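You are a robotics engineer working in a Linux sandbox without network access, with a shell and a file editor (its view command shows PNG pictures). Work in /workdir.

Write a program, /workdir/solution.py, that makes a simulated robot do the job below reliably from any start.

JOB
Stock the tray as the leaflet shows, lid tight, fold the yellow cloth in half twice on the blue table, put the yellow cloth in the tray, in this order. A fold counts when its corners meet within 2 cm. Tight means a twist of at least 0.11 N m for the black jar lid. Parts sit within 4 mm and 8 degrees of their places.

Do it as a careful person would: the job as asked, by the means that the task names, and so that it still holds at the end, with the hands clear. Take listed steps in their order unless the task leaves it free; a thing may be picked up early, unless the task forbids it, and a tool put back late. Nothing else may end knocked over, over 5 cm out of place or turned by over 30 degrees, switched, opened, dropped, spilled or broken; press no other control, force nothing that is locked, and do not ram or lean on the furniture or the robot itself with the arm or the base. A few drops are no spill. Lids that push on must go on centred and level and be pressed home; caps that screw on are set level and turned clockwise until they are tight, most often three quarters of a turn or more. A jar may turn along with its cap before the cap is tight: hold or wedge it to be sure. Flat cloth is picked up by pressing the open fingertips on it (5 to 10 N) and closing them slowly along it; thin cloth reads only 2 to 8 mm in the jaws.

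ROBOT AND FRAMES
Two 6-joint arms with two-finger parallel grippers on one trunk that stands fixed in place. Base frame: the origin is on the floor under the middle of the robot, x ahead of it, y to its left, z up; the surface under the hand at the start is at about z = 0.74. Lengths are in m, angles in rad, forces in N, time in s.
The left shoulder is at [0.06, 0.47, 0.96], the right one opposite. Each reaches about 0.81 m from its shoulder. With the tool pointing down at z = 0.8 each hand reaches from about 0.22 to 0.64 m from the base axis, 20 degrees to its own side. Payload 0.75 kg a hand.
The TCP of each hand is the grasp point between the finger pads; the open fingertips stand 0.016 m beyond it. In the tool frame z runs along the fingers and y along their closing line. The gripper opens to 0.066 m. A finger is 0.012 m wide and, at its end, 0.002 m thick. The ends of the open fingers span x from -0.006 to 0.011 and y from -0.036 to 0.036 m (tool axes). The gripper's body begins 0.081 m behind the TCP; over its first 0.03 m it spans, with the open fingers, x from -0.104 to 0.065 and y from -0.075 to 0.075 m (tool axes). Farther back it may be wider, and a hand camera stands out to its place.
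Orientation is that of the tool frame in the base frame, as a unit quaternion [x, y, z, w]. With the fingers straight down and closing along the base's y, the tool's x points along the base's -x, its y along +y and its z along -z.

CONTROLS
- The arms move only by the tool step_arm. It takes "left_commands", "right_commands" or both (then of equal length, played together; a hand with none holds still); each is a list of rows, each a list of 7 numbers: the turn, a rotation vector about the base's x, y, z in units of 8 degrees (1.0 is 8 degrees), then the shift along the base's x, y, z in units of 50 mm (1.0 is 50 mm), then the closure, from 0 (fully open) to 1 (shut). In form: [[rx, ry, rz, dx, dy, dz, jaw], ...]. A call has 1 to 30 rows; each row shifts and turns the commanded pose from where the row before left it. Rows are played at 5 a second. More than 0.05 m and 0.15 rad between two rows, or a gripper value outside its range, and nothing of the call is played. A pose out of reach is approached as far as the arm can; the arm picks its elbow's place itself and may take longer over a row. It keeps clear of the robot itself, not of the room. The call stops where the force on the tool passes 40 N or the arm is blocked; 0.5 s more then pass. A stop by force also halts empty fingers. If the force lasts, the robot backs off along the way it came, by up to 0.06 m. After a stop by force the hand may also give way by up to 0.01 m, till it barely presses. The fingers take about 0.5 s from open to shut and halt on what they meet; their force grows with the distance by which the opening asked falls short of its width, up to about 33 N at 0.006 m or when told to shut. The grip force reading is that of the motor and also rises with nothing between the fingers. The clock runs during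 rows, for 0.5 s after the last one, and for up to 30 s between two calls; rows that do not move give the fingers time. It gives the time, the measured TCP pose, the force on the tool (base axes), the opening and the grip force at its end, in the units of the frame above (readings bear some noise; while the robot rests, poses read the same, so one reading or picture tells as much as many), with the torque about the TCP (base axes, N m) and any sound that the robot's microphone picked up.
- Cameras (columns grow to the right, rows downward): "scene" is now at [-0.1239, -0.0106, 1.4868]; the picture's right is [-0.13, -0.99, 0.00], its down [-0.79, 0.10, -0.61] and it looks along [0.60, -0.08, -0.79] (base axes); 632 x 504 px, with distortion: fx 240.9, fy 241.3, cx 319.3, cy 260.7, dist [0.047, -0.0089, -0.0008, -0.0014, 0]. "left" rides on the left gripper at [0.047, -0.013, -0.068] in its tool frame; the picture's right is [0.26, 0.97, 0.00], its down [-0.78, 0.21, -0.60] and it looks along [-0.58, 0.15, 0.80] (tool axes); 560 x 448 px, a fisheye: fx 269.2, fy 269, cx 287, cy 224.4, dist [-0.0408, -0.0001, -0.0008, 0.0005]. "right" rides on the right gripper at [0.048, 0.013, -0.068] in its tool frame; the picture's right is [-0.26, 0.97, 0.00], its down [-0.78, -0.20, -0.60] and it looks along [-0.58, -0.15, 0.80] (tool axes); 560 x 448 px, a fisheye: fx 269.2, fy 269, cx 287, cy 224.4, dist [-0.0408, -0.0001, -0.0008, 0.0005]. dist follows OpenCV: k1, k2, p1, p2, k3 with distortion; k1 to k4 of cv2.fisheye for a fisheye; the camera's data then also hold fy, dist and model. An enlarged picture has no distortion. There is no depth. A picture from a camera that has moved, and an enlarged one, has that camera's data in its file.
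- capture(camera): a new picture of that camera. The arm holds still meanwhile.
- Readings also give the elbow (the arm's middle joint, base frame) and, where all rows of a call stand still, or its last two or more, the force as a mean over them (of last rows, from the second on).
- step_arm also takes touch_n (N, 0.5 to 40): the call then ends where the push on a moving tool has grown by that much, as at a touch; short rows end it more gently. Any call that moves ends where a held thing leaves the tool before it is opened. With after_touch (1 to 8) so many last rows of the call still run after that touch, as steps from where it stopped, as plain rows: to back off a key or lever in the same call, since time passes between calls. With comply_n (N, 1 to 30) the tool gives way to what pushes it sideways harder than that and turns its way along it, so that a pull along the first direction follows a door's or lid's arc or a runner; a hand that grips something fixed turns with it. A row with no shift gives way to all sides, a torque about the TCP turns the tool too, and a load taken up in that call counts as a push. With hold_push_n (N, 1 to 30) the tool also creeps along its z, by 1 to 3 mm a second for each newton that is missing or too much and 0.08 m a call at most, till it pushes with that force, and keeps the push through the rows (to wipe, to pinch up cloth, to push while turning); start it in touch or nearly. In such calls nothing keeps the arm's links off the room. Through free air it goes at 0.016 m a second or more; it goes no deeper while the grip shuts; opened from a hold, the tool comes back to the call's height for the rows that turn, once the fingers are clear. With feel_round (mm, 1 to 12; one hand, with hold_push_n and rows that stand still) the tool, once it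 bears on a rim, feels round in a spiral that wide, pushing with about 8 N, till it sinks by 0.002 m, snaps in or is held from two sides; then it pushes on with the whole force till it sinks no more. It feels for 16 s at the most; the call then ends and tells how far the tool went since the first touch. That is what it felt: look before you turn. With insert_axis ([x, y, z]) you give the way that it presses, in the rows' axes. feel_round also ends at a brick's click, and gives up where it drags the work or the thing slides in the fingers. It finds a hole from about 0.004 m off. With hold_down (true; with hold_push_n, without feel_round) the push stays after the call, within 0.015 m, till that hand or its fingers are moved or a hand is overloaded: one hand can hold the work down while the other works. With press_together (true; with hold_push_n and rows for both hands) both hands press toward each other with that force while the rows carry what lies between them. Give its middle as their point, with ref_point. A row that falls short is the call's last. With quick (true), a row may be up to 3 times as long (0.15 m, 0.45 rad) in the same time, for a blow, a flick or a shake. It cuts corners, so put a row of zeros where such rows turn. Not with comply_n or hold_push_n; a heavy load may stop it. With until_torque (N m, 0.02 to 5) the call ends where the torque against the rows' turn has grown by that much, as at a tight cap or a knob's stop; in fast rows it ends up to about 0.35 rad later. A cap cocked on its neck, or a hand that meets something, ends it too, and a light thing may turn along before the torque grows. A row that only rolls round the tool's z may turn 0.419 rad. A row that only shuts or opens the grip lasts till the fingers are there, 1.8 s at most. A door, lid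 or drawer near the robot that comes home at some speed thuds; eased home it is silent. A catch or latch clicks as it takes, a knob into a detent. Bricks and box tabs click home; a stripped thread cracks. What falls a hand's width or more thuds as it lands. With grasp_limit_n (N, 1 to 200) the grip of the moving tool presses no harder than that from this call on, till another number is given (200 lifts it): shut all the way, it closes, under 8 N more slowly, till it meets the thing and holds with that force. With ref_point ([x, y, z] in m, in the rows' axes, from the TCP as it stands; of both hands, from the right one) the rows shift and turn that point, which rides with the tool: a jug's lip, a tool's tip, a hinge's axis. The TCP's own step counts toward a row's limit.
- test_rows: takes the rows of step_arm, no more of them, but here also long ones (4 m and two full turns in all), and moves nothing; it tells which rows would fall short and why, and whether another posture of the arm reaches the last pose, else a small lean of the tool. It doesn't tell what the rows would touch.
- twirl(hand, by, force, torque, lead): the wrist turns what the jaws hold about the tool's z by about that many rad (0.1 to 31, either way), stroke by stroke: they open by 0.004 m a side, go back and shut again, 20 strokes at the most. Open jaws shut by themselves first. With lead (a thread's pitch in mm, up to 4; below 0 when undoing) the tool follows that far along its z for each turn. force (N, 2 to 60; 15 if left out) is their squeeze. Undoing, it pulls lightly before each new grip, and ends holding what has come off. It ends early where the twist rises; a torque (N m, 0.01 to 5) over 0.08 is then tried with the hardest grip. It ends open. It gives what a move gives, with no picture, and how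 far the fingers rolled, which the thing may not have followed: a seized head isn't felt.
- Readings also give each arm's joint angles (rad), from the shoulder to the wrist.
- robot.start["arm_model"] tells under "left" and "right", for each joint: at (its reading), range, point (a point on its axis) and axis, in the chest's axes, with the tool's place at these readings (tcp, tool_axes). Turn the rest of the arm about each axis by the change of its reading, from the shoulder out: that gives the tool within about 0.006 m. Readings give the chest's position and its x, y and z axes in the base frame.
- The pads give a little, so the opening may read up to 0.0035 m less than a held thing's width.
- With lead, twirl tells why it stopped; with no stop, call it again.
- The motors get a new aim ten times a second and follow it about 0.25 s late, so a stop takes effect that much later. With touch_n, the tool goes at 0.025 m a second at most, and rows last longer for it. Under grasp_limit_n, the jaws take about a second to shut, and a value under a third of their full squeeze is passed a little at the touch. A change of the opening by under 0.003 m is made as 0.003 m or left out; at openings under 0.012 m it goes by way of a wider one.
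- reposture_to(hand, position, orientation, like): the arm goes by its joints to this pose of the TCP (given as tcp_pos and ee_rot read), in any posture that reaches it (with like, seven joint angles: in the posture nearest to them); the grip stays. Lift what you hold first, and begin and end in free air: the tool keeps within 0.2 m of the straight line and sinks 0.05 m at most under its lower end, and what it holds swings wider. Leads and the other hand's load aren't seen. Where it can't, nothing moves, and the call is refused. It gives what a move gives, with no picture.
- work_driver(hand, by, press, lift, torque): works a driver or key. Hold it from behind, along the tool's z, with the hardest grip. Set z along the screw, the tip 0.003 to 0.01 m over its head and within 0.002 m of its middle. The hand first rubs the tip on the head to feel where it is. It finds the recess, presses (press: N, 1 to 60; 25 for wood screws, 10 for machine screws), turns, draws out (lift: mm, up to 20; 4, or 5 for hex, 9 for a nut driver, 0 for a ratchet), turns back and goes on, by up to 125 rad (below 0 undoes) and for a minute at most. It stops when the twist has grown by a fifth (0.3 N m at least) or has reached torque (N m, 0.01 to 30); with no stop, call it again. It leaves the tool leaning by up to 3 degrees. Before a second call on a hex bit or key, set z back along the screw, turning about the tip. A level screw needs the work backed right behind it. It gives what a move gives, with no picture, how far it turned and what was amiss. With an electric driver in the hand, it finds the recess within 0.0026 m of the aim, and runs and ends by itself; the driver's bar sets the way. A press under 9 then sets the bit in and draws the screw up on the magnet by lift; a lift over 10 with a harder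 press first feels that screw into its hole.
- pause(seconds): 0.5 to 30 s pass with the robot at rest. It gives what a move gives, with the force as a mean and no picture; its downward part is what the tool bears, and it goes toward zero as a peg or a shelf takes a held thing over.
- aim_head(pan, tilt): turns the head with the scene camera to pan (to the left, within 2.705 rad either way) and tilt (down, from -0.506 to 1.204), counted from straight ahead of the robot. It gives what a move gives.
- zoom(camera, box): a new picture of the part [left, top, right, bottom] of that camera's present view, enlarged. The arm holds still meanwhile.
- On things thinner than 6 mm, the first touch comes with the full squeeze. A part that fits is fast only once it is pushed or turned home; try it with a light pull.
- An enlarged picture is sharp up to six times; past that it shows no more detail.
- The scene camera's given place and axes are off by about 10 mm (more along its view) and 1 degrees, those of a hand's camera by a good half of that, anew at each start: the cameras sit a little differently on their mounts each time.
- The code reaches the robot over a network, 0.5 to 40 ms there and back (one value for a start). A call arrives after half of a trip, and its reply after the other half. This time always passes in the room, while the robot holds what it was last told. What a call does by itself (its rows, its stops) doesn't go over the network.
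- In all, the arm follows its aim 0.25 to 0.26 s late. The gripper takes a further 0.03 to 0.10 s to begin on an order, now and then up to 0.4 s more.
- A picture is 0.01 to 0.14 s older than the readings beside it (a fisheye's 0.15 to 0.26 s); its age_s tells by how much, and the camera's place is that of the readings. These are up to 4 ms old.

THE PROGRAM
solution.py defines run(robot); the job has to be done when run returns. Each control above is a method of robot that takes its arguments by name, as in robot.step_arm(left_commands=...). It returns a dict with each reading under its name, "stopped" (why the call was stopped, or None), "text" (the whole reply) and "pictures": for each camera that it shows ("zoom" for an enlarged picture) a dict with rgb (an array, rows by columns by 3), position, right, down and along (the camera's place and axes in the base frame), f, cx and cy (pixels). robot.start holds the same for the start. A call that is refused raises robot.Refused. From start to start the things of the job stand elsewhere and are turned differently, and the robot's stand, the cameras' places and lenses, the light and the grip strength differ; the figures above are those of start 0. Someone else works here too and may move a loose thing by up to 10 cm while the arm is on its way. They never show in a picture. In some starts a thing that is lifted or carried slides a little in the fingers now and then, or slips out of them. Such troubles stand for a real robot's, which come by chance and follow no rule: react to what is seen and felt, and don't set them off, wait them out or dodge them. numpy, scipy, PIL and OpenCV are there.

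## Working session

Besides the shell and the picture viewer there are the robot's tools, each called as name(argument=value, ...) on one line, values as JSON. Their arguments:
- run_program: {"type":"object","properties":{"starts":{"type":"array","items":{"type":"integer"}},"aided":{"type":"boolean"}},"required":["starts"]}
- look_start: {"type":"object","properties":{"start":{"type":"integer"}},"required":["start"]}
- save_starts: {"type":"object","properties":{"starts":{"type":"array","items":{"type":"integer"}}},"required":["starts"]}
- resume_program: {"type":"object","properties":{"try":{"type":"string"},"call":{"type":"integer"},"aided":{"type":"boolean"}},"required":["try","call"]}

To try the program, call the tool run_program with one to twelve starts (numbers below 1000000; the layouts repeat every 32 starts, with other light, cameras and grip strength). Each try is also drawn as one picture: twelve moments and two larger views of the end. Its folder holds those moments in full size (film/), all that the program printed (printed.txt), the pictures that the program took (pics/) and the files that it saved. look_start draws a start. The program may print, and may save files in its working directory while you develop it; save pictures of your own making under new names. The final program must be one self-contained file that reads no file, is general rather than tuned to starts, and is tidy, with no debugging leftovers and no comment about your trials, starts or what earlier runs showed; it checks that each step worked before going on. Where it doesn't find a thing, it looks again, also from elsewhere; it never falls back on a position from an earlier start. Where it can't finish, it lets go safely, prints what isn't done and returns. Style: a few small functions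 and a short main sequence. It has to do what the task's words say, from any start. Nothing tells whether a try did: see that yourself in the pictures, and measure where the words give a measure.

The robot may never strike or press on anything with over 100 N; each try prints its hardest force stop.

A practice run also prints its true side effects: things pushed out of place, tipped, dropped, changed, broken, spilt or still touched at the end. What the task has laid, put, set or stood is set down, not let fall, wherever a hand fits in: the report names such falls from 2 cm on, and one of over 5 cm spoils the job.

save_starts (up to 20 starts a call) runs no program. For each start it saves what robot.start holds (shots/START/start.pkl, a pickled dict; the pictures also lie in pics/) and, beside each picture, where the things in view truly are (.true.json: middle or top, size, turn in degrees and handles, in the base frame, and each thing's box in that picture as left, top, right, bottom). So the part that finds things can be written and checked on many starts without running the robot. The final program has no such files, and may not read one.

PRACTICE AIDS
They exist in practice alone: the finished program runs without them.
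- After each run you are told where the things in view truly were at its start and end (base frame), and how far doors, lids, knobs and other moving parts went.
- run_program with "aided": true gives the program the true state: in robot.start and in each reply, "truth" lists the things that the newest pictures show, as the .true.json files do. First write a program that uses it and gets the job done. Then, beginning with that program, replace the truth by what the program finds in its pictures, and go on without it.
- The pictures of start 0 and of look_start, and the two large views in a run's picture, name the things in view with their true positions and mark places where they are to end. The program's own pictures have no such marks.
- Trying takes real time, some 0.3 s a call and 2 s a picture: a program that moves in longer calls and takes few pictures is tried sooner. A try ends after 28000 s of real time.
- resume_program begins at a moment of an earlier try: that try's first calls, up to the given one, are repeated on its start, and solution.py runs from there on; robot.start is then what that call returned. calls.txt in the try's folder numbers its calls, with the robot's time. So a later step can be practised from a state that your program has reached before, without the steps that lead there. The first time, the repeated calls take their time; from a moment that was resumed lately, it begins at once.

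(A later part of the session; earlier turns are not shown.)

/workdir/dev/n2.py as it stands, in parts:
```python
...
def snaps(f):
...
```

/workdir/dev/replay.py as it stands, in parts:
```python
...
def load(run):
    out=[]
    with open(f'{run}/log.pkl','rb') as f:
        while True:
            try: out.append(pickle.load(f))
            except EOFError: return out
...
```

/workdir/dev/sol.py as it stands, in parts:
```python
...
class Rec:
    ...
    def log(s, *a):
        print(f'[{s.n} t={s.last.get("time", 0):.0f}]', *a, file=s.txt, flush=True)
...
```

```bash
cd /workdir && cat > dev/f3.py <<'EOF'
from n2 import *
from replay import load
v=lambda x:('%4d%4d%4d'%tuple(np.round(x)))
for run in sys.argv[1:]:
  for f in sorted(glob.glob(f'runs/{run}_start*/log.txt')):
    S=snaps(f); N=[s[0] for s in S]
    if 'end' not in N: continue
    last=lambda n,b=None:S[max(i for i,x in enumerate(N[:b]) if x==n)]
    t=last('turned')[1]; k1=max(i for i,x in enumerate(N) if x=='fold1')
    lay=last('lay',k1)[1]; m=set(np.argsort(lay[:,0])[2:]); near=set(np.argsort(t[:,0])[:2]); A={0,1,2,3}
    o=[(m-near).pop(),(A-m-near).pop(),(near-m).pop(),(m&near).pop()]
    c=last('fold2')[1][o]; s=last('stow1')[1][o]; e=last('end')[1][o]; e=np.c_[-e[:,1],e[:,0],e[:,2]-6]
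    rel=lambda c:c-c[0]*[1,1,0]-[0,0,740]
    print(f.split('/')[1][:3],f.split('start')[1][:3].strip('/').ljust(3),'fold2',*map(v,rel(c)[1:]),'| pinch',*map(v,(rel(s)-rel(c))[1:]),'| drag',*map(v,(rel(e)-rel(s))[1:]), 'base moved',v(s[0]-c[0]))
EOF
python3 dev/f3.py 039 041; python3 - <<'EOF'
import pickle
f=open('/workdir/runs/041_start132/log.pkl','rb')
while True:
    n,name,kw,q=pickle.load(f)
    if n in (501,502,503,530,531): print(n,name,list(q['pictures']),[ (t['name'],t.get('own_corners')) for t in q.get('truth',[]) if 'cloth' in t['name']])
    if n==531: print([t for t in q.get('truth',[]) if 'cloth' in t['name']]); break
EOF
```

```text
039 66  fold2   -2   1   5  -22 -23  11  -30  -8  19 | pinch    1  -1   0    6   3  -8    3   1  -1 | drag    0   1  -1   -4   0  10   10   9  -6 base moved  -19   3   0
039 67  fold2   -2  -7  13   -2 -12  15    5  -7  17 | pinch    0   0   1    0  -1   0    2  -1   0 | drag    8   3   2   10   3  -1    9   1  -2 base moved   -5   2   0
039 76  fold2    1  -9   2   -5 -10  10   -1   2  29 | pinch    0   0   1    3   2   3   12   5  -7 | drag    0   0   1    3   2   5    5   4  -2 base moved  -20   0   0
039 82  fold2    0  -9  13   -7 -18  18   -7 -16  21 | pinch   -2   1   0   -2   1  -2   -1   0  -2 | drag    5   3  -2    5   5   0    5   5   0 base moved    7   0   0
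039 85  fold2   -5  -9   1  -12  -9   8  -10 -12  25 | pinch    0   0   0    0  -1   0    0   0   0 | drag    1   3   3    8   0   3    9   3   0 base moved  -10   0   0
039 91  fold2    1 -12  11    8 -13  17   -6  -7  18 | pinch    0   0   2    5   2   1   11   3   1 | drag    4   1   0    4   3   0    9   2   2 base moved  -17  -3   0
041 128 fold2  -21 -39   1  -23  -6   1  -29 -18  26 | pinch    0   1   0    1   0   0    4   0   0 | drag    3  -2   0    7  -3   0    9  -7   2 base moved  -11  -4   1
041 129 fold2    8 -14  11   18   7   6   11   8  13 | pinch    1   0   0    2   1   0    4   0  -1 | drag    5   1   1    6   4  -1    8   4  -1 base moved   -6   0   1
041 130 fold2   -7 -17   1   -9  -1   8   -9   3  12 | pinch   -1   0   0    0   0   0    0   0   0 | drag    1   1   1    7   2   0    6   1  -1 base moved   -8   1   0
041 132 fold2   -1 -14   1   10  -1   6    7  -2   9 | pinch    0  -1   1    4   1   1    7   1   0 | drag    4   2   2    6   0   1    4   0   0 base moved  -14   0   0
041 134 fold2  -10  -7  12  -11  -6  14  -11  -1  15 | pinch   -1   0   1    0   0   1    1  -1   0 | drag    8   2   5   11   5   1    9   5   2 base moved   -4   2   0
041 135 fold2   -4 -13   4   16   0   4   13   1   8 | pinch    0  -1   0    0  -1   1    3  -1   0 | drag    2   2   1    5   1  -1   10   4  -4 base moved  -11  -3   0
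041 137 fold2    0  -6   4   14 -10   8    8 -16  16 | pinch    0   1   0    0   0  -1    3  -1  -1 | drag   -1   0   0   -5   7  -1    8   8  -4 base moved  -21  -2   0
041 141 fold2   -9 -27  12    4  -6   5    6   1  23 | pinch    1   1   0    7   1   1   10   0   1 | drag    5  -1   3    3   4   0    1   2  -3 base moved  -25  -5   0
501 step_arm [] [('yellow cloth', [[0.306, 0.027, 0.742], [0.307, 0.013, 0.744], [0.521, 0.07, 0.84], [0.517, 0.069, 0.843]])]
502 zoom ['zoom'] [('yellow cloth', [[0.306, 0.027, 0.742], [0.307, 0.013, 0.744], [0.521, 0.07, 0.84], [0.517, 0.069, 0.843]])]
503 zoom ['zoom'] [('yellow cloth', [[0.306, 0.027, 0.742], [0.307, 0.013, 0.744], [0.521, 0.07, 0.84], [0.517, 0.069, 0.842]])]
530 zoom ['zoom'] [('yellow cloth', [[0.296, 0.028, 0.741], [0.295, 0.013, 0.742], [0.31, 0.028, 0.747], [0.31, 0.027, 0.749]])]
531 step_arm [] [('yellow cloth', [[0.351, 0.03, 0.741], [0.346, 0.016, 0.742], [0.364, 0.026, 0.747], [0.363, 0.025, 0.749]])]
[{'name': 'yellow cloth', 'centre': [0.409, -0.06, 0.759], 'corners': [[0.324, -0.127, 0.741], [0.456, -0.145, 0.801], [0.489, -0.002, 0.787], [0.351, 0.03, 0.741]], 'top_z': 0.812, 'own_corners': [[0.351, 0.03, 0.741], [0.346, 0.016, 0.742], [0.364, 0.026, 0.747], [0.363, 0.025, 0.749]], 'lies_open': 0.22}]
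```

```bash
cd /workdir && ls runs/041_start1*/*laid.png && python3 - <<'EOF'
import cv2,glob,numpy as np
T=[]
for f in sorted(glob.glob('/workdir/runs/041_start1*/*laid.png')):
    im=cv2.imread(f); cv2.putText(im,f.split('/')[-2][-3:],(5,30),0,1,(255,255,255),2); T.append(cv2.resize(im,None,fx=0.75,fy=0.75,interpolation=cv2.INTER_AREA))
T=T[:8]
cv2.imwrite('/tmp/m.png',np.vstack([np.hstack(T[:4]),np.hstack(T[4:8])]))
EOF
```

```text
runs/041_start128/0637_laid.png
runs/041_start129/0569_laid.png
runs/041_start130/0703_laid.png
runs/041_start132/0502_laid.png
runs/041_start134/0701_laid.png
runs/041_start135/0572_laid.png
runs/041_start137/0661_laid.png
runs/041_start141/0524_laid.png
```

View /tmp/m.png

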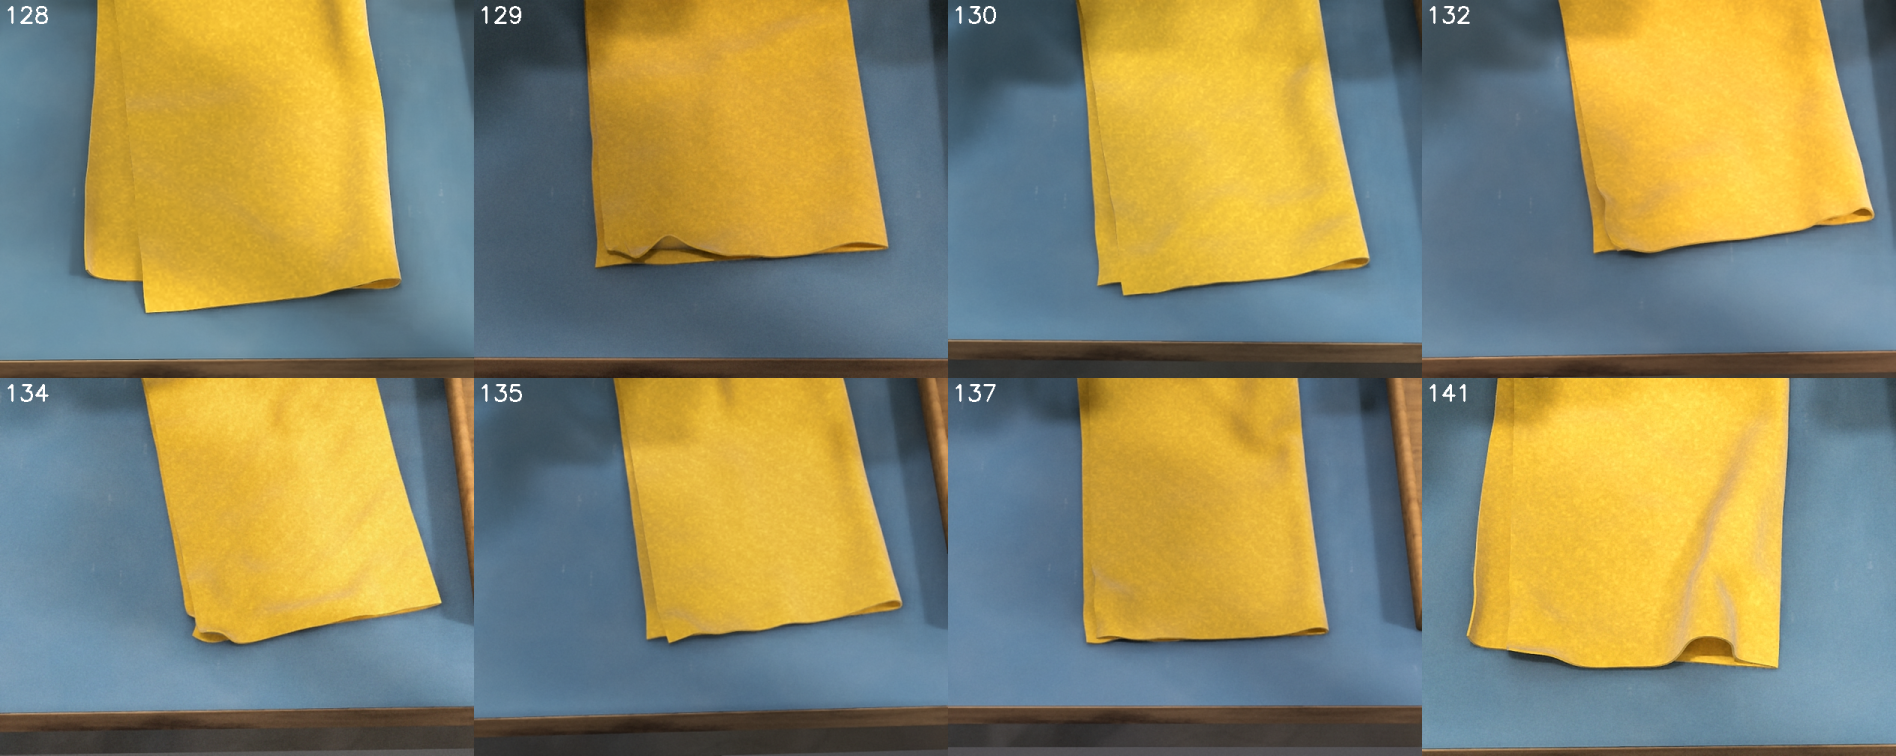

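```bash
cd /workdir && grep -v "\] move\|\] tray" runs/042_start133/log.txt | sed -n '8,75p' | sed -E 's/array//g' | cut -c1-190; echo; grep -h "\] put lid" runs/0{24,25,30,31,32,33,39,40,41,42}_*/log.txt | awk '{$1="";$2="";print}' | sed -E 's/ +/ /g' | awk '{print}' | cut -c9-40 | sort -k3 | tr '\n' ';' | cut -c1-3500
```

```text
[48 t=58] search lid [(1, np.float64(1.0))] [0.3418 0.1453 0.7398]
[48 t=58] search spray [(1, np.float64(0.9)), (0, np.float64(0.31)), (0, np.float64(0.41)), (0, np.float64(0.27)), (0, np.float64(0.28))] [0.509  0.2086 0.7399]
[48 t=58] search roll-on [(1, np.float64(0.95)), (0, np.float64(0.64)), (0, np.float64(0.64)), (0, np.float64(0.26)), (0, np.float64(0.6))] [ 0.4194 -0.0213  0.74  ]
[48 t=58] search stick [(1, np.float64(0.25)), (0, np.float64(0.7)), (0, np.float64(1.0)), (0, np.float64(0.45)), (0, np.float64(0.5))] [0.363  0.041  0.7478]
[48 t=58] cost 5.633740831547561 5.633740831547561
[48 t=58] plan jar right [0.5091 0.0139 0.7827] [ 0.25  0.43 -0.87] None
[51 t=74] take jar 0.9 [-2.2 -1.1  1.1] [-1.9  0.1 49.7 -9.1  1.3  5.8]
[57 t=78] take jar 0.86 [-0.1  0.2 -0.1] [ 0.4 -0.  12.8  2.3  0.8 -3.8]
[69 t=88] held jar 0.0 0.88 [ 0.  -1.3 -0.2  0.2 -0.1 -0.1]
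[79 t=96] put jar [ 1.1  0.8  1.3  0.  -7.6  3. ]
[86 t=104] seated jar 0.79 [ 1.2 -0.4  0.2 -0.1 -0.9 -0. ] [0.3498]
[88 t=104] search lid [(1, np.float64(1.0))] [0.3419 0.1453 0.7398]
[88 t=104] search spray [(1, np.float64(0.91)), (0, np.float64(0.4)), (0, np.float64(0.31)), (0, np.float64(0.28)), (0, np.float64(0.29))] [0.5089 0.2086 0.7399]
[88 t=104] search roll-on [(1, np.float64(0.96)), (0, np.float64(0.65)), (0, np.float64(0.66)), (0, np.float64(0.64)), (0, np.float64(0.22))] [ 0.4193 -0.0212  0.74  ]
[88 t=104] search stick [(1, np.float64(0.22)), (0, np.float64(0.72)), (0, np.float64(0.99)), (0, np.float64(0.42)), (0, np.float64(0.5))] [0.3631 0.0409 0.7478]
[88 t=104] cost 4.715005092940243 4.715005092940243
[88 t=104] plan lid right [0.3402 0.1425 0.7575] [ 0.25  0.43 -0.87] None
[91 t=113] take lid 0.99 [ 0.7 -1.5 -1.4] [ -0.9   1.5  35.9 -14.8   5.4   1.8]
[97 t=117] take lid 0.95 [-0.1  0.2  0.4] [-0.3 -1.1  8.8 -3.6  0.8  1.4]
[112 t=131] held lid 0.0 0.55 [-0.7 -1.  -1.1  0.4 -0.2 -0.2]
[112 t=131] held lid 0.007 0.26 [  2.5  -0.5   6.6   0.  -10.   -0. ]
[120 t=137] put lid [ 1.7  1.2  3.5  5.2 -3.3 -4.3]
[127 t=145] seated lid 0.62 [ 1.6  1.6  1.4 -0.9  0.7  0. ] [0.6997]
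[129 t=145] search lid [(1, np.float64(0.86))] [ 0.6373 -0.1073  0.74  ]
[129 t=145] search spray [(1, np.float64(0.91)), (0, np.float64(0.29)), (0, np.float64(0.3)), (0, np.float64(0.41)), (0, np.float64(0.27))] [0.509  0.2086 0.7399]
[129 t=145] search roll-on [(1, np.float64(0.95)), (0, np.float64(0.65)), (0, np.float64(0.33)), (0, np.float64(0.64)), (0, np.float64(0.3))] [ 0.4193 -0.0212  0.74  ]
[129 t=145] search stick [(1, np.float64(0.23)), (0, np.float64(0.67)), (0, np.float64(0.99)), (0, np.float64(0.43)), (0, np.float64(0.53))] [0.3631 0.0409 0.7478]
[129 t=145] cost inf inf
[129 t=145] cost inf 4.149928088009138
[129 t=145] plan roll-on right [ 0.4194 -0.021   0.7922] [ 0.09  0.15 -0.98] (([0.31, 0.  , 0.74]), ([0., 0., 1.]))
[132 t=156] take roll-on 0.85 [-0.7 -0.6 -0.3] [  1.6   0.3  56.8 -12.8   6.2   4.6]
[139 t=161] take roll-on 0.81 [ 0.8  0.1 -0.5] [-0.1  0.4 12.8  4.1  0.7 -1. ]
[150 t=170] held roll-on 0.0 0.77 [ 0.3 -0.9  1.6  0.2  0.  -0. ]
[155 t=174] put roll-on [ 0.2 -0.3 -1.5 -1.5 -1.5 -3.9]
[161 t=181] search lid [(1, np.float64(0.85))] [ 0.6374 -0.1072  0.74  ]
[161 t=181] search spray [(1, np.float64(0.9)), (0, np.float64(0.33)), (0, np.float64(0.29)), (0, np.float64(0.41)), (0, np.float64(0.29))] [0.509  0.2086 0.7399]
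[161 t=181] search roll-on [(1, np.float64(0.95)), (0, np.float64(0.64)), (0, np.float64(0.35)), (0, np.float64(0.34)), (0, np.float64(0.28))] [ 0.3079 -0.0018  0.7399]
[161 t=181] search stick [(1, np.float64(0.23)), (0, np.float64(0.69)), (0, np.float64(0.99)), (0, np.float64(0.46)), (0, np.float64(0.54))] [0.3631 0.041  0.7478]
[161 t=181] cost inf inf
[161 t=181] cost inf 7.178335567341218
[161 t=181] plan stick left [0.4158 0.0325 0.7597] [ 0.26 -0.04 -0.97] (([0.39  , 0.044 , 0.7479]), ([ 0.    , -0.9995,  0.0329]))
[164 t=191] take stick 0.9 [ 0.9 -1.3 -1.1] [ 2.2 -0.7 42.2 -3.9  4.8  0.7]
[170 t=195] take stick 0.84 [ 0.6 -0.4  0.2] [ 0.   2.1 12.1  3.6  3.2 -5. ]
[182 t=207] held stick 0.0 0.86 [ 2.4 -0.4 -1.7 -0.1  0.1 -0.4]
[187 t=211] put stick [ 0.6  0.3 -0.4 -0.4 -5.2 -2.7]
[193 t=219] search lid [(1, np.float64(0.89))] [ 0.6373 -0.1071  0.74  ]
[193 t=219] search spray [(1, np.float64(0.9)), (0, np.float64(0.32)), (0, np.float64(0.29)), (0, np.float64(0.41)), (0, np.float64(0.24))] [0.509  0.2087 0.7399]
[193 t=219] search roll-on [(1, np.float64(0.96)), (0, np.float64(0.63)), (0, np.float64(0.32)), (0, np.float64(0.36)), (0, np.float64(0.31))] [ 0.3079 -0.0018  0.7399]
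[193 t=219] search stick [(0, np.float64(0.65)), (1, np.float64(0.31)), (0, np.float64(0.7)), (0, np.float64(0.99)), (0, np.float64(0.98))] [0.3903 0.0449 0.7478]
[193 t=219] cost inf inf
[193 t=219] cost inf 4.986166918024879
[193 t=219] plan stick right [ 0.3903 -0.0156  0.7574] [ 0.    0.47 -0.88] (([0.39, 0.  , 0.74]), ([0., 0., 1.]))
[196 t=230] take stick 0.91 [-0.3 -1.7 -1.1] [ 2.6  4.9 47.4  8.   1.3 11.8]
[203 t=235] take stick 0.79 [ 0.1  0.4 -0.8] [-1.6 -0.4 12.   5.  -3.2  6.8]
[218 t=253] held stick 0.0 0.89 [ 2.3  0.3 -1.1 -0.  -0.2  0.1]
[223 t=257] put stick [-0.8 -0.6 -1.2 -4.5  3.   0.3]
[229 t=267] search lid [(1, np.float64(0.9))] [ 0.6373 -0.1072  0.74  ]
[229 t=267] search spray [(1, np.float64(0.91)), (0, np.float64(0.3)), (0, np.float64(0.29)), (0, np.float64(0.4)), (0, np.float64(0.3))] [0.5089 0.2086 0.7399]
[229 t=267] search roll-on [(1, np.float64(0.95)), (0, np.float64(0.55)), (0, np.float64(0.66)), (0, np.float64(0.33)), (0, np.float64(0.37))] [ 0.3079 -0.0018  0.7399]
[229 t=267] search stick [(1, np.float64(0.82)), (0, np.float64(0.37)), (0, np.float64(0.53)), (0, np.float64(0.55)), (0, np.float64(0.32))] [ 0.389  -0.0007  0.7399]
[229 t=267] cost inf inf
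[229 t=267] cost inf 4.08995803949208
[229 t=267] plan stick right [ 0.3891 -0.0005  0.8041] [ 0.09  0.15 -0.98] (([0.39, 0.  , 0.74]), ([0., 0., 1.]))
[232 t=276] take stick 0.81 [ 0.6 -0.6 -1. ] [-3.7  1.  69.6  5.1  0.9  0. ]
[240 t=282] take stick 0.65 [ 0.   0.  -0.4] [ 0.6  0.8 12.7  2.5  0.3 -3.3]
[253 t=292] held stick 0.0 0.94 [-1.7 -0.8  0.7 -0.  -0.4  0. ]
[258 t=296] put stick [-0.7  0.2 -1.5 -0.2 -2.3  4.2]
[264 t=303] search lid [(1, np.float64(0.85))] [ 0.6373 -0.1072  0.74  ]

 [-0.4 -0.1 -0.1 -2. -3.3 6.2]; [ 0.8 -0.1 0.9 0.2 -4. 1.6]; [ 0.2 -0.2 0.6 -2.3 5.8 1.8]; [ 0.9 -0.2 1. 3.1 -3.1 -1.4]; [ 0.3 -0.3 -0.4 -0.5 -2.4 -0.9]; [ 0.6 -0.3 0.5 1.7 -3.5 2.9]; [ 0.7 -0.4 -0.6 0.8 0.2 0.3]; [ 0. -0.4 -1.1 -3.7 0.6 -1.2]; [-0.8 0.9 -0.4 -2.5 -1.3 2.9]; [ 0.3 -0.5 -0.4 -1.4 -0.5 -0.8]; [ 0.2 -0.5 0.5 -0.9 3. 1.1]; [-0.5 0.7 -0.5 0.7 3.1 -6. ]; [-0.7 -0.1 -0.6 2.1 4.7 1.6]; [-0.1 0.2 -0.6 3.2 -2.3 1.2]; [ 0.3 -0.7 -0.7 -2.3 1.3 -1.2]; [ 0.1 -0.7 -1.9 -10.1 -2.6 11.5; [-1.1 0. -0.7 -4.1 -1.2 1.5]; [ 0.2 -0.7 0.4 0.3 -0.7 -0.3]; [-0.2 0.5 -0.7 2.2 -9.4 3.6]; [-0.6 -0.5 -0.8 -0. 3.2 -5. ]; [-1.1 0.3 -0.8 -0.7 5.5 -2.4]; [-0.2 -0.3 -0.8 -2.5 0.9 3.3]; [-0.9 0. -0.8 -4.3 1.7 4.4]; [-1. 0. -1. -3.2 5.3 -0.4]; [ 0.3 -1. 1.2 -1.7 -2.2 1. ]; [-0.4 -0.4 -1.1 -0. 2.4 2. ]; [-0.7 -0.8 -1.2 -4.7 2.9 2.9]; [-0.4 -0.8 -1.2 -5. 3.1 0.2]; [-0. 0.7 -1.2 6.3 5.8 3.3]; [-0.3 -0.3 -1.3 2.1 1.4 -4.7]; [-0.4 -0. -1.4 -0.1 0.7 -0.9]; [ -3.9 -1.5 -7.3 52.1 -103.1 4.; [-1.1 -0.2 -1.7 -1.4 2. -2.2]; [-0. 0.2 -1.7 2.9 7.7 -1. ]; [ -5.6 -3.1 -6.6 90.9 -174.6 -1; [ 1. 0.1 -0.3 0.6 -2. -0.3]; [ 0.1 0.2 -0.6 -0.3 3.3 -1.4]; [-0.5 -0.5 0.2 1. 1.7 -3.3]; [ 0.2 0.3 1.1 2.6 2.1 -0.6]; [-0.1 0.2 0.3 2. 6.5 0.1]; [-0.3 -0.6 0.5 -1. 8.9 -1. ]; [-0.2 0.7 0.5 0.4 -6.9 3.4]; [-0.9 0.8 0.5 4.6 -4.3 -2.1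]; [-0.6 0.5 0.6 3.2 1.5 10.5]; [-0.4 -0.8 0.7 -0.7 -3.3 -0.7]; [-1.3 -0.2 0.8 -5.8 0.1 4.3]; [ 0.9 0.8 0.1 2.5 -2.2 -2.1]; [ 0.6 0.8 0.3 2.1 0.1 -0.3]; [ 0.3 0.8 0.9 -4. -0.4 3.1]; [-0.8 -0.3 1.1 -4. 2.5 2.1]; [-0. 0.1 1.1 -4.9 5.9 0.3]; [-0.4 -0.1 1.1 0.8 0.5 1.2]; [ 1.7 1.2 3.5 5.2 -3.3 -4.3]; [ 4.2 2.5 -0.3 -5.2 11.7 6.1];
```

```bash
cd /workdir && grep -v "\] tray" runs/042_start115/log.txt | sed -n '24,85p' | sed -E 's/array//g' | cut -c1-190
```

```text
[49 t=62] search jar [(1, np.float64(0.85)), (0, np.float64(0.25)), (0, np.float64(0.24)), (0, np.float64(0.25)), (0, np.float64(0.24))] [0.487  0.0622 0.7401]
[49 t=62] search lid [(1, np.float64(1.0))] [0.421  0.2087 0.7399]
[49 t=62] search spray [(1, np.float64(0.83)), (0, np.float64(0.29)), (0, np.float64(0.26)), (0, np.float64(0.25)), (0, np.float64(0.23))] [0.2906 0.1317 0.7399]
[49 t=62] search roll-on [(1, np.float64(0.95)), (0, np.float64(0.64)), (0, np.float64(0.63)), (0, np.float64(0.68)), (0, np.float64(0.61))] [0.427  0.1064 0.7399]
[49 t=62] search stick [(1, np.float64(0.19)), (0, np.float64(0.64)), (0, np.float64(0.69)), (0, np.float64(1.0)), (0, np.float64(1.0))] [0.4618 0.0043 0.7478]
[49 t=62] cost 5.7858713667287685 5.7858713667287685
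[49 t=62] plan jar right [0.4849 0.0585 0.7823] [ 0.29  0.51 -0.81] None
[50 t=70] move right [0.4849 0.0585 0.8311] [-3.1  1.3  7.4  0.8 -0.3  0.1] [-3.3 -3.8  2.2] 0.0609 
[52 t=71] take jar 0.91 [-0.6 -1.6  1. ] [-2.6  3.4 53.3 16.2  0.2  1.1]
[53 t=71] move right [0.4843 0.057  0.8216] [ 1.6 -2.4 -0.7 -0.2  0.1 -0.3] [ -8.5 -10.2   2.9] 0.0609 
[54 t=72] move right [0.4843 0.057  0.8081] [-0.5  0.7  1.3  0.1 -0.1  0.2] [2.1 1.4 3.3] 0.0609 
[55 t=73] move right [0.4843 0.057  0.8024] [-0.3 -0.5 -2.8 -0.3  0.4 -0.4] [-2.7 -2.2  3.8] 0.0609 
[56 t=74] move right [0.4843 0.057  0.7956] [ 0.2  1.5 -0.2  0.3 -0.3  0.1] [0.8 1.9 2.7] 0.0609 
[58 t=74] take jar 0.82 [ 0.3  0.1 -0.1] [ 0.1  1.6 11.9  6.7 -6.8  0. ]
[59 t=75] move right [0.4845 0.0571 0.7892] [-0.2  0.4  3.   0.1 -0.2  0.1] [-6.2 -7.6  2.4] 0.0609 
[60 t=76] move right [0.4845 0.0571 0.7877] [-0.3 -0.3 -0.8 -0.2  0.1  0.2] [-10.9 -11.    3.2] 0.0609 
[61 t=76] move right [0.4845 0.0571 0.7832] [ 0.5 -0.9  1.2  0.   0.1 -0.1] [1.2 2.7 2.5] 0.0609 
[63 t=79] move right [0.4851 0.056  0.8042] [-1.5 -2.4 -7.4 -0.5  0.3  0.1] [ 9.8 11.  -7.4] 0.0427 
[64 t=81] move right [ 0.5713 -0.1585  0.8535] [-82.2 197.6  -0.9  -2.3  -0.1 -25.9] [-9.9 -8.2  0.7] 0.0 stopped in row 5 (right hand): the held thing left the tool; the commanded pose is n
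[65 t=84] move right [ 0.5713 -0.1585  0.844 ] [  5.2  -3.6 -11.1  -0.5  -0.1  -0.6] [-13.3  -4.3   1.3] 0.0 
[67 t=87] move right [ 0.5768 -0.1619  0.8533] [-0.7 -0.5 -1.8 -0.1  0.1 -0.1] [ 2.3  0.1 -4.6] 0.0543 
[68 t=88] move right [ 0.5761 -0.1624  0.9015] [-1.  -0.1 -0.1  0.  -0.1  0.1] [ 1.4  1.2 -5.1] 0.0543 
[69 t=91] move right [ 0.3  -0.45  1.06] [-0.9  2.9  4.6  0.2 -0.9  0.2] [5.2 0.2 1.8] 0.0543 
[71 t=91] search jar [(0, np.float64(0.49)), (0, np.float64(0.5)), (0, np.float64(0.53)), (0, np.float64(0.8)), (0, np.float64(0.35))] [0.4685 0.0647 0.7622]
[71 t=91] search lid [(1, np.float64(1.0))] [0.421  0.2087 0.7399]
[71 t=91] search spray [(1, np.float64(0.82)), (0, np.float64(0.28)), (0, np.float64(0.29)), (0, np.float64(0.23)), (0, np.float64(0.25))] [0.2906 0.1317 0.7399]
[71 t=91] search roll-on [(1, np.float64(0.91)), (0, np.float64(0.66)), (0, np.float64(0.34)), (0, np.float64(0.46)), (0, np.float64(0.4))] [0.4244 0.1082 0.7399]
[71 t=91] search stick [(1, np.float64(0.33)), (0, np.float64(0.66)), (0, np.float64(0.67)), (0, np.float64(1.0)), (0, np.float64(1.0))] [0.4617 0.0043 0.7478]
[71 t=91] cost inf 7.85772893798794
[71 t=91] plan jar left [0.4366 0.0878 0.7702] [ 0.62 -0.45 -0.64] (([0.31, 0.  , 0.74]), ([0., 0., 1.]))
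[72 t=100] move left [0.4366 0.0878 0.8245] [ 1.5 -0.   1.8 -0.5  0.7  0.7] [1.8 0.8 2.1] 0.0609 
[74 t=100] take jar 0.47 [-0.4 -1.  -0.4] [ 1.5  0.3 56.3 -3.8  5.3 14.3]
[75 t=101] move left [0.4365 0.0872 0.811 ] [-0.   0.3 -0.9  0.2  0.5  0.3] [-0.4  1.1  4.6] 0.0609 
[76 t=102] move left [0.4365 0.0872 0.7959] [-1.3  0.7 -2.9  0.5  0.2 -0.1] [-3.1  4.4  4.1] 0.0609 
[77 t=103] move left [0.4365 0.0872 0.7873] [ 1.6 -3.3  2.2 -0.6 -0.4 -0.2] [-3.3  4.   3.8] 0.0609 
[78 t=104] move left [0.4365 0.0872 0.7855] [ 2.4 -0.5  1.7  0.  -0.4 -0. ] [ 0.4 -1.3  2.4] 0.0609 
[79 t=104] move left [0.4365 0.0872 0.7832] [ 0.3  0.7  0.1 -0.2  0.1  0.2] [ 1.5 -0.5  3. ] 0.0609 
[80 t=105] move left [0.4365 0.0872 0.7817] [-0.3  0.6 -0.2 -0.   0.  -0.2] [-1.7  2.8  4.9] 0.0609 
[82 t=106] take jar 0.28 [ 4.4 13.   0.4] [   0.2   -3.8   11.3    1.2   -0.7 -254.4]
[84 t=108] move left [0.4359 0.0877 0.801 ] [-0.7 -0.   0.8 -0.2  0.1 -0. ] [ 5.1 -5.4 -7.4] 0.055 
[85 t=109] move left [0.4351 0.0877 0.8518] [-1.3  0.6 -0.6  0.5 -0.1 -0.4] [ 0.2 -2.2 -5.6] 0.055 
[86 t=112] move left [0.3  0.45 1.06] [-1.9  0.6 -4.2 -0.  -0.1  0.1] [-0.8 -0.1 -4.3] 0.055 
[88 t=112] search jar [(0, np.float64(0.43)), (0, np.float64(0.5)), (0, np.float64(0.52)), (0, np.float64(0.35)), (0, np.float64(0.8))] [0.4685 0.0647 0.7622]
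[88 t=112] search lid [(1, np.float64(1.0))] [0.421  0.2086 0.7399]
[88 t=112] search spray [(1, np.float64(0.84)), (0, np.float64(0.27)), (0, np.float64(0.28)), (0, np.float64(0.26)), (0, np.float64(0.25))] [0.2906 0.1317 0.7399]
[88 t=112] search roll-on [(1, np.float64(0.93)), (0, np.float64(0.63)), (0, np.float64(0.35)), (0, np.float64(0.46)), (0, np.float64(0.38))] [0.4243 0.1082 0.7399]
[88 t=112] search stick [(1, np.float64(0.24)), (0, np.float64(0.68)), (0, np.float64(0.63)), (0, np.float64(1.0)), (0, np.float64(1.0))] [0.4617 0.0043 0.7478]
[88 t=112] cost inf 7.8581846332540675
[88 t=112] plan jar left [0.4366 0.0877 0.7702] [ 0.62 -0.45 -0.64] (([0.31, 0.  , 0.74]), ([0., 0., 1.]))
[89 t=121] move left [0.4366 0.0877 0.8245] [ 2.7 -0.5  4.9 -0.2  0.   0.3] [ 0.8 -0.2  2.5] 0.0609 
[91 t=122] take jar 0.47 [-0.6 -1.2 -0.6] [ 2.8 -0.  59.8 -3.4  0.4 17.9]
[92 t=122] move left [0.4363 0.087  0.8144] [ 0.6 -0.1 -0.2  0.1  0.1  0.3] [ 1.1 -0.3  3.3] 0.0609 
[93 t=123] move left [0.4363 0.087  0.7992] [-1.  -0.4 -0.  -0.1  0.1 -0.4] [ 1.4 -0.3  3.9] 0.0609 
[94 t=124] move left [0.4363 0.087  0.7904] [-0.5  0.8 -0.7  0.3 -0.1  0.1] [-3.2  4.8  4.7] 0.0609 
[95 t=125] move left [0.4363 0.087  0.7856] [-0.3 -1.   0.3 -0.2 -0.2 -0.1] [-5.   4.5  3.6] 0.0609 
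[96 t=126] move left [0.4363 0.087  0.7819] [ 0.3 -0.6  0.6 -0.1 -0.1 -0.1] [-3.6  3.   5.2] 0.0609 
[98 t=126] take jar 0.29 [ 7.5 10.5  0. ] [  -2.3   -2.5   13.    -0.    -2.2 -256.4]
[100 t=129] move left [0.4382 0.0858 0.8039] [-1.3  1.1 -1.1  0.4  0.1 -0.1] [ 5.  -5.9 -7.6] 0.055 
[101 t=130] move left [0.4369 0.0869 0.8528] [-0.   0.8  1.6 -0.   0.  -0.2] [ 2.  -3.3 -5.3] 0.055 
[102 t=132] move left [0.3  0.45 1.06] [-0.8  0.6 -3.5  0.2  0.1  0.3] [ 1.  -0.7 -4.3] 0.055 
[104 t=132] search jar [(0, np.float64(0.47)), (0, np.float64(0.5)), (0, np.float64(0.53)), (0, np.float64(0.36)), (0, np.float64(0.8))] [0.4685 0.0646 0.7622]
[104 t=132] search lid [(1, np.float64(1.0))] [0.421  0.2086 0.7399]
```

```bash
cd /workdir && grep -H "left the tool" runs/*/log.txt | sed -E 's/array//g' | cut -c1-175 | awk '{print}' | head -60; ls runs/042_start115 | grep -v "^p0\|snap\|state"; cat runs/042_start115/printed.txt | head
```

```text
runs/011_start35/log.txt:[84 t=100] move right [ 0.5748 -0.2041  0.8427] [-88.6 111.9  45.7  -0.3  -0.3  16.8] [-0.5 -0.9  0.1] 0.0 stopped in row 6 (right hand): the held thi
runs/011_start35/log.txt:[141 t=184] move right [ 0.3901 -0.0261  0.8036] [ 35.8 -21.8   2.4  -1.    2.4 -66.5] [-1.  -0.9  0.2] 0.0 stopped in row 8 (right hand): the held th
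runs/015_start22/log.txt:[161 t=270] move left [0.4607 0.1884 0.776 ] [-2.5  4.3 -7.9  0.9  0.4 -0.2] [-0.2 -0.1 -0.2] 0.0 stopped in row 1 (left hand): the held thing left th
runs/015_start8/log.txt:[250 t=384] press right [ 0.4477 -0.0327  0.7578] [-7.5 -7.6  1.2] [0.14, -0.17, 0.0] 0.005 stopped in row 6 (right hand): the held thing left the tool
runs/016_start18/log.txt:[64 t=91] move left [0.205 0.15  0.87 ] [291.7 -98.2  20.7 -11.5 -20.2  -0.6] [-6.4  7.4 -2.5] 0.0 stopped in row 6 (left hand): the held thing left t
runs/016_start22/log.txt:[283 t=394] move right [0.3487 0.0735 0.7761] [  6.4  -7.7 -12.1  -1.    0.6  -0.5] [2.6 6.  0.5] 0.0 stopped in row 2 (right hand): the held thing le
runs/016_start3/log.txt:[137 t=210] move right [0.3611 0.0437 0.7761] [  5.1  -7.5 -13.7  -1.2   0.6  -0.6] [ 5.3  9.2 -1.3] 0.0 stopped in row 1 (right hand): the held thing 
runs/022_start2/log.txt:[186 t=281] move left [ 0.3098 -0.1117  0.7784] [  3.8   4.3 -11.6   0.8   0.1   0.3] [-3.8  6.4  0.9] 0.0 stopped in row 2 (left hand): the held thing
runs/022_start3/log.txt:[200 t=308] move left [0.3361 0.1912 0.7776] [ 2.2  3.7 -2.4  0.3  0.4 -0.1] [-1.9  1.9 -1. ] 0.0006 stopped in row 2 (left hand): the held thing left 
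runs/022_start3/log.txt:[256 t=390] move right [ 0.3269 -0.0737  0.7768] [ 3.4 -4.1 -3.8 -0.2  0.3 -0.6] [ 0.  -0.8 -0.9] 0.0 stopped in row 2 (right hand): the held thing lef
runs/022_start6/log.txt:[129 t=191] move right [0.3014 0.1053 0.7784] [  2.  -13.8 -17.4  -2.3   1.2  -0.7] [-0.1  1.8 -0.8] 0.0 stopped in row 2 (right hand): the held thing 
runs/022_start7/log.txt:[107 t=160] move right [ 0.3865 -0.0489  0.7769] [-7.6  2.8 -8.  -0.8  0.6  0.5] [ 1.4  1.1 -0.5] 0.0 stopped in row 2 (right hand): the held thing lef
runs/022_start8/log.txt:[207 t=277] move left [0.3726 0.2434 0.777 ] [ 2.5  2.2 -1.2  0.1  0.1  0.3] [ 0.3  0.1 -0.3] 0.0007 stopped in row 2 (left hand): the held thing left 
runs/022_start9/log.txt:[64 t=90] move left [0.2038 0.15   0.87  ] [226.1 -73.1  25.    0.   -0.1  -0.1] [-8.   8.7 -1.8] 0.0 stopped in row 6 (left hand): the held thing left
runs/024_start5/log.txt:[193 t=295] move2 left [0.5606 0.3314 0.776 ] [-193.2 -240.   394.3  -22.6  -16.4   -8.6] [ 3.  -3.6  4.9] 0.0 stopped in row 6 (left hand): the held t
runs/024_start8/log.txt:[63 t=81] move left [0.245 0.15  0.87 ] [244.1  70.6  30.8  -0.4  -0.4   0.6] [-8.8  6.4 -0.7] 0.0 stopped in row 6 (left hand): the held thing left th
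runs/025_start3/log.txt:[65 t=97] move left [0.2066 0.15   0.87  ] [232.1 -14.   26.    0.3   0.5  -0.4] [ 3.3 -3.4  1.9] 0.0 stopped in row 6 (left hand): the held thing left
runs/025_start6/log.txt:[268 t=421] move2 left [0.5598 0.2323 0.776 ] [-217.3 -256.7  450.4  -45.3  -25.5   -1.1] [-4.8  7.1 -7.3] 0.0 stopped in row 12 (left hand): the held 
runs/025_start9/log.txt:[64 t=92] move left [0.2028 0.15   0.87  ] [228.8 -72.6  31.5  -0.3  -0.1   0.3] [-10.9   9.7  -0.8] 0.0 stopped in row 5 (left hand): the held thing l
runs/030_start22/log.txt:[205 t=303] move2 left [ 0.589  -0.0498  0.9242] [  9.2 133.5 -77.9  23.6  19.3   2.4] [ 2.1 -2.1  0.3] 0.0019 stopped in row 4 (right hand): the held
runs/030_start22/log.txt:[205 t=303] move2 right [ 0.3477 -0.06    0.9303] [-10.4 136.  -82.    5.8  -2.3   0.6] [-0.6  0.2 -1. ] 0.0 stopped in row 4 (right hand): the held t
runs/031_start10/log.txt:[322 t=473] move2 left [0.2236 0.1877 1.076 ] [ 64.1 -36.2 -45.1   0.5  -0.6  25.2] [ 0.  -1.1  0.4] 0.0015 stopped in row 16 (right hand): the held t
runs/031_start10/log.txt:[322 t=473] move2 right [ 0.2212 -0.1117  1.076 ] [186.7  -9.1 -45.3   0.7  -0.8  25.8] [ 0.5 -0.5 -1.2] 0.0 stopped in row 16 (right hand): the held 
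runs/031_start22/log.txt:[107 t=152] move2 left [0.272  0.2477 1.046 ] [ 334.3  -10.2 -184.1   -1.3  -10.7  -30.3] [-2.4  1.2  0.5] 0.0022 stopped in row 4 (right hand): the h
runs/031_start22/log.txt:[107 t=152] move2 right [ 0.2688 -0.0592  1.046 ] [ 184.9   24.7 -187.4    5.8   -3.3  -30.6] [-6.1 -5.6 -0.2] 0.0 stopped in row 4 (right hand): the 
runs/032_start1/log.txt:[254 t=388] move2 right [ 0.4108 -0.3291  0.7761] [ -2.7 142.5  27.7   0.4  -0.1   0.1] [-0.9 -1.4 -0.9] 0.0 stopped in row 14 (right hand): the held t
runs/033_start17/log.txt:[133 t=197] sweep left 0.0058 moved [-6.8 -3.8  1. ] off [ 4.7 -0.1  2. ] [-6.   3.1  2.4] stopped in row 6 (left hand): the held thing left the tool;
runs/033_start17/log.txt:[133 t=197] sweep right 0.0061 moved [8.4 9.9 2.3] off [ 1.5  0.4 -0.6] [ -5.8 -12.    2.1] stopped in row 6 (left hand): the held thing left the tool
runs/039_start76/log.txt:[465 t=523] move2 left [0.5575 0.2311 0.776 ] [-106.2  -65.2  308.4  -15.8   -9.1  -10.2] [ 1.2 -1.2  1.7] 0.0 stopped in row 5 (left hand): the held 
runs/040_start100/log.txt:[63 t=75] move right [ 0.5643 -0.2048  0.8532] [ 0.7 29.4  5.2  0.5 -0.3  4.1] [7.9 4.8 1.1] 0.0 stopped in row 5 (right hand): the held thing left t
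runs/041_start133/log.txt:[300 t=327] press right [ 0.5522 -0.1207  0.7871] [8.  4.9 1.5] [-0.17, 0.19, 0.0] 0.0 stopped in row 1 (right hand): the held thing left the tool; t
runs/041_start133/log.txt:[339 t=369] press right [ 0.5611 -0.11    0.7872] [10.1  9.4  4.5] [-0.24, 0.19, 0.0] 0.0 stopped in row 5 (right hand): the held thing left the tool
runs/041_start133/log.txt:[413 t=458] press right [ 0.5992 -0.0892  0.793 ] [-14.6  -8.8   2.9] [0.02, -0.2, -0.03] 0.0 stopped in row 3 (right hand): the held thing left the 
runs/041_start151/log.txt:[99 t=112] move right [ 0.6201 -0.1576  0.8526] [-205.4  145.9   44.7   -0.3    0.3   38. ] [4.8 6.5 0.7] 0.0 stopped in row 4 (right hand): the held
runs/041_start151/log.txt:[193 t=205] press right [ 0.6155 -0.1868  0.7898] [-10.   -3.8  -0.5] [-0.01, -0.28, -0.07] 0.0 stopped in row 1 (right hand): the held thing left th
runs/041_start151/log.txt:[212 t=222] press right [ 0.5955 -0.1714  0.7876] [-1.5 -1.   0.2] [-0.02, -0.21, 0.01] 0.0 stopped in row 8 (right hand): the held thing left the to
runs/041_start151/log.txt:[230 t=240] press right [ 0.5992 -0.1686  0.7874] [7.3 4.6 2.4] [-0.22, 0.28, 0.03] 0.0 stopped in row 9 (right hand): the held thing left the tool; 
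runs/041_start151/log.txt:[324 t=347] press right [ 0.6021 -0.0976  0.7878] [7.3 8.5 1.8] [-0.22, 0.21, -0.01] 0.0 stopped in row 12 (right hand): the held thing left the tool
runs/041_start151/log.txt:[341 t=364] press right [ 0.6071 -0.0999  0.7877] [9.5 7.8 2. ] [-0.28, 0.22, -0.01] 0.0 stopped in row 12 (right hand): the held thing left the tool
runs/041_start151/log.txt:[359 t=381] press right [ 0.629  -0.1099  0.7925] [-14.9  -8.9   3.2] [-0.04, -0.1, 0.01] 0.0 stopped in row 3 (right hand): the held thing left the 
runs/041_start151/log.txt:[394 t=415] press right [ 0.6304 -0.0853  0.7879] [0.8 1.  0.6] [-0.1, 0.03, 0.04] 0.0 stopped in row 6 (right hand): the held thing left the tool; t
runs/042_start115/log.txt:[64 t=81] move right [ 0.5713 -0.1585  0.8535] [-82.2 197.6  -0.9  -2.3  -0.1 -25.9] [-9.9 -8.2  0.7] 0.0 stopped in row 5 (right hand): the held thi
runs/042_start128/log.txt:[267 t=333] move left [ 0.4634 -0.035   0.7676] [ 0.7  0.6 -1.5 -0.1 -0.1  0.2] [ 4.1 -6.9 -0.5] 0.0 stopped in row 1 (left hand): the held thing lef
runs/042_start130/log.txt:[62 t=78] move left [ 0.3109 -0.0215  0.8242] [162.   49.2   3.1  -0.1  -0.2  19.8] [-5.9  6.8 -1. ] 0.0 stopped in row 4 (left hand): the held thing
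calls.txt
film
film.png
log.pkl
log.txt
pics
printed.txt
solution.py
the jar could not be brought to its place
```

```bash
cd /workdir && grep -H "stopped in\|passed\|blocked" runs/04[12]_*/log.txt | grep -v "left the tool" | sed -E 's/array//g; s/runs.//; s/.log.txt//' | cut -c1-230 | head -50; grep -hE "\] (draw|unloaded|twist)" runs/042_start1{28,29}/log.txt | sed -E 's/array//g' | cut -c1-200
```

```text
041_start133:[319 t=347] press right [ 0.5551 -0.1003  0.7872] [12.7 12.3  3.4] [-0.2, 0.15, -0.02] 0.0 stopped in row 6 (right hand): the force on the tool passed its limit 
041_start133:[357 t=391] press right [ 0.5631 -0.1323  0.7877] [10.1  9.4  1.7] [-0.03, 0.17, -0.16] 0.0 stopped in row 9 (right hand): the force on the tool passed its limit 
041_start133:[386 t=425] move right [ 0.5793 -0.1132  0.7878] [ 0.2  0.9  0.3 -0.  -0.1  0. ] [ 8.3  8.1 -0.2] 0.0 stopped in row 1 (right hand): the force on the tool passed its limit at 40 N (the readings are from after the stop
041_start141:[253 t=288] press right [ 0.5729 -0.2649  0.8077] [2.1 2.  4.4] [0.13, -0.08, -0.02] 0.0187 stopped in row 5 (right hand): it sank and bears again, or is held fro
041_start141:[499 t=619] sweep left 0.0275 moved [-2.6 -0.6 -0.5] of 24 [-1.  -0.1  5.1] stopped in row 6 (left hand): the force 
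042_start128:[117 t=129] press right [ 0.5718 -0.2043  0.8142] [7.6 4.2 3.5] [-0.08, 0.26, -0.02] 0.0442 stopped in row 5 (right hand): it sank and bears again, or is held fro
042_start129:[440 t=574] sweep right 0.0301 moved [-4.6  1.1 -0.3] of 24 [0.7 1.9 5. ] stopped in row 5 (right hand): the force
042_start132:[347 t=449] sweep left 0.003 moved [17.6  7.3  0.8] of 15 [ 3.5 -5.6  2.3] stopped in row 10 (left hand): the held 
042_start134:[386 t=514] sweep right 0.0326 moved [-3.7  0.7 -0.4] of 24 [-2.1 -2.2  4.4] stopped in row 6 (right hand): the force
042_start136:[120 t=143] press right [ 0.6138 -0.152   0.7933] [5.6 3.5 2.1] [-0.21, 0.26, 0.04] 0.0426 stopped in row 5 (right hand): it sank and bears again, or is held fro
042_start136:[550 t=734] sweep right 0.0084 moved [12.6  0.8 -1.3] of 20 [1.9 4.9 3. ] stopped in row 9 (right hand): the force
042_start142:[463 t=606] sweep right 0.0248 moved [-6.1  0.7 -0.5] of 24 [-0.9 -1.4  0.3] stopped in row 6 (right hand): the force
[124 t=135] draw [-4.4 -2.3  0.   0.   0.   0. ]
[141 t=156] unloaded 23 2 14.0 [0.03, 0.04, 0.07] slid [-0.3  1.8 -2.5] back [0.4 0.6 0.4] [5.8 3.  5.8]
[145 t=159] twist 0 0.05 -176.0 63.0 0.802 [0.451, -0.281] -90.0
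[163 t=182] unloaded 23 1 14.3 [0.03, 0.04, 0.06] slid [-0.3  1.9 -2.2] back [0.1 0.1 0.2] [0.8 1.3 3.8]
[167 t=185] twist 184 0.04 -176.0 -120.0 0.801 [0.45, -0.282] -90.0
[184 t=207] unloaded 23 1 14 [0.09, 0.06, 0.15] slid [-2.2  3.9 -1.8] back [-0.2 -0.   0.3] [10.8  5.5  5.2]
[188 t=210] twist 368 0.1 162.0 57.0 0.799 [0.448, -0.283] -90.0
[205 t=232] unloaded 23 1 14.0 [0.17, 0.15, 0.18] slid [-1.   0.8 -0.9] back [-0.2 -0.1  0.4] [ 0.5 -0.4  3. ]
[209 t=235] twist 552 0.17 -14.0 -126.0 0.799 [0.447, -0.283] -90.0
[211 t=238] draw [ 3.5  1.2  0.   0.   0.  -0.2]
[151 t=164] draw [-3.9 -2.   0.   0.   0.  -0. ]
[168 t=185] unloaded 23 1 16.0 [0.08, 0.11, 0.09] slid [-1.   1.4 -2.2] back [-0.   0.1  0.7] [-8.9 -4.9  0.2]
[172 t=188] twist 0 0.09 86.0 -122.0 0.802 [0.45, -0.282] -90.0
[190 t=212] unloaded 23 1 15.8 [0.09, 0.11, 0.13] slid [-2.   3.6 -2.4] back [-0.  -0.3  0.7] [-5.  -2.4  2.6]
[194 t=215] twist 184 0.11 85.0 55.0 0.801 [0.45, -0.282] -90.0
[211 t=237] unloaded 23 1 16.3 [0.13, 0.1, 0.15] slid [-0.9  3.1 -2.1] back [0.2 0.3 0.9] [-13.   -7.    0.3]
[215 t=241] twist 368 0.13 67.0 -129.0 0.799 [0.45, -0.282] -90.0
[233 t=264] unloaded 23 1 15.9 [0.23, 0.22, 0.17] slid [-0.4  3.3 -0.5] back [ 1.7 -0.   1.5] [-13.8  -6.7   0.1]
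[237 t=267] twist 552 0.21 -118.0 46.0 0.799 [0.452, -0.281] -90.0
[255 t=290] unloaded 23 3 18.1 [0.25, 0.25, 0.24] slid [ 1.6  2.2 -1.3] back [ 1.3 -1.5  0.8] [-15.5  -6.6   2. ]
[259 t=294] twist 736 0.25 65.0 -136.0 0.799 [0.452, -0.281] -91.0
[261 t=297] draw [ 0.  0.  0.  0.  0. -0.]
```

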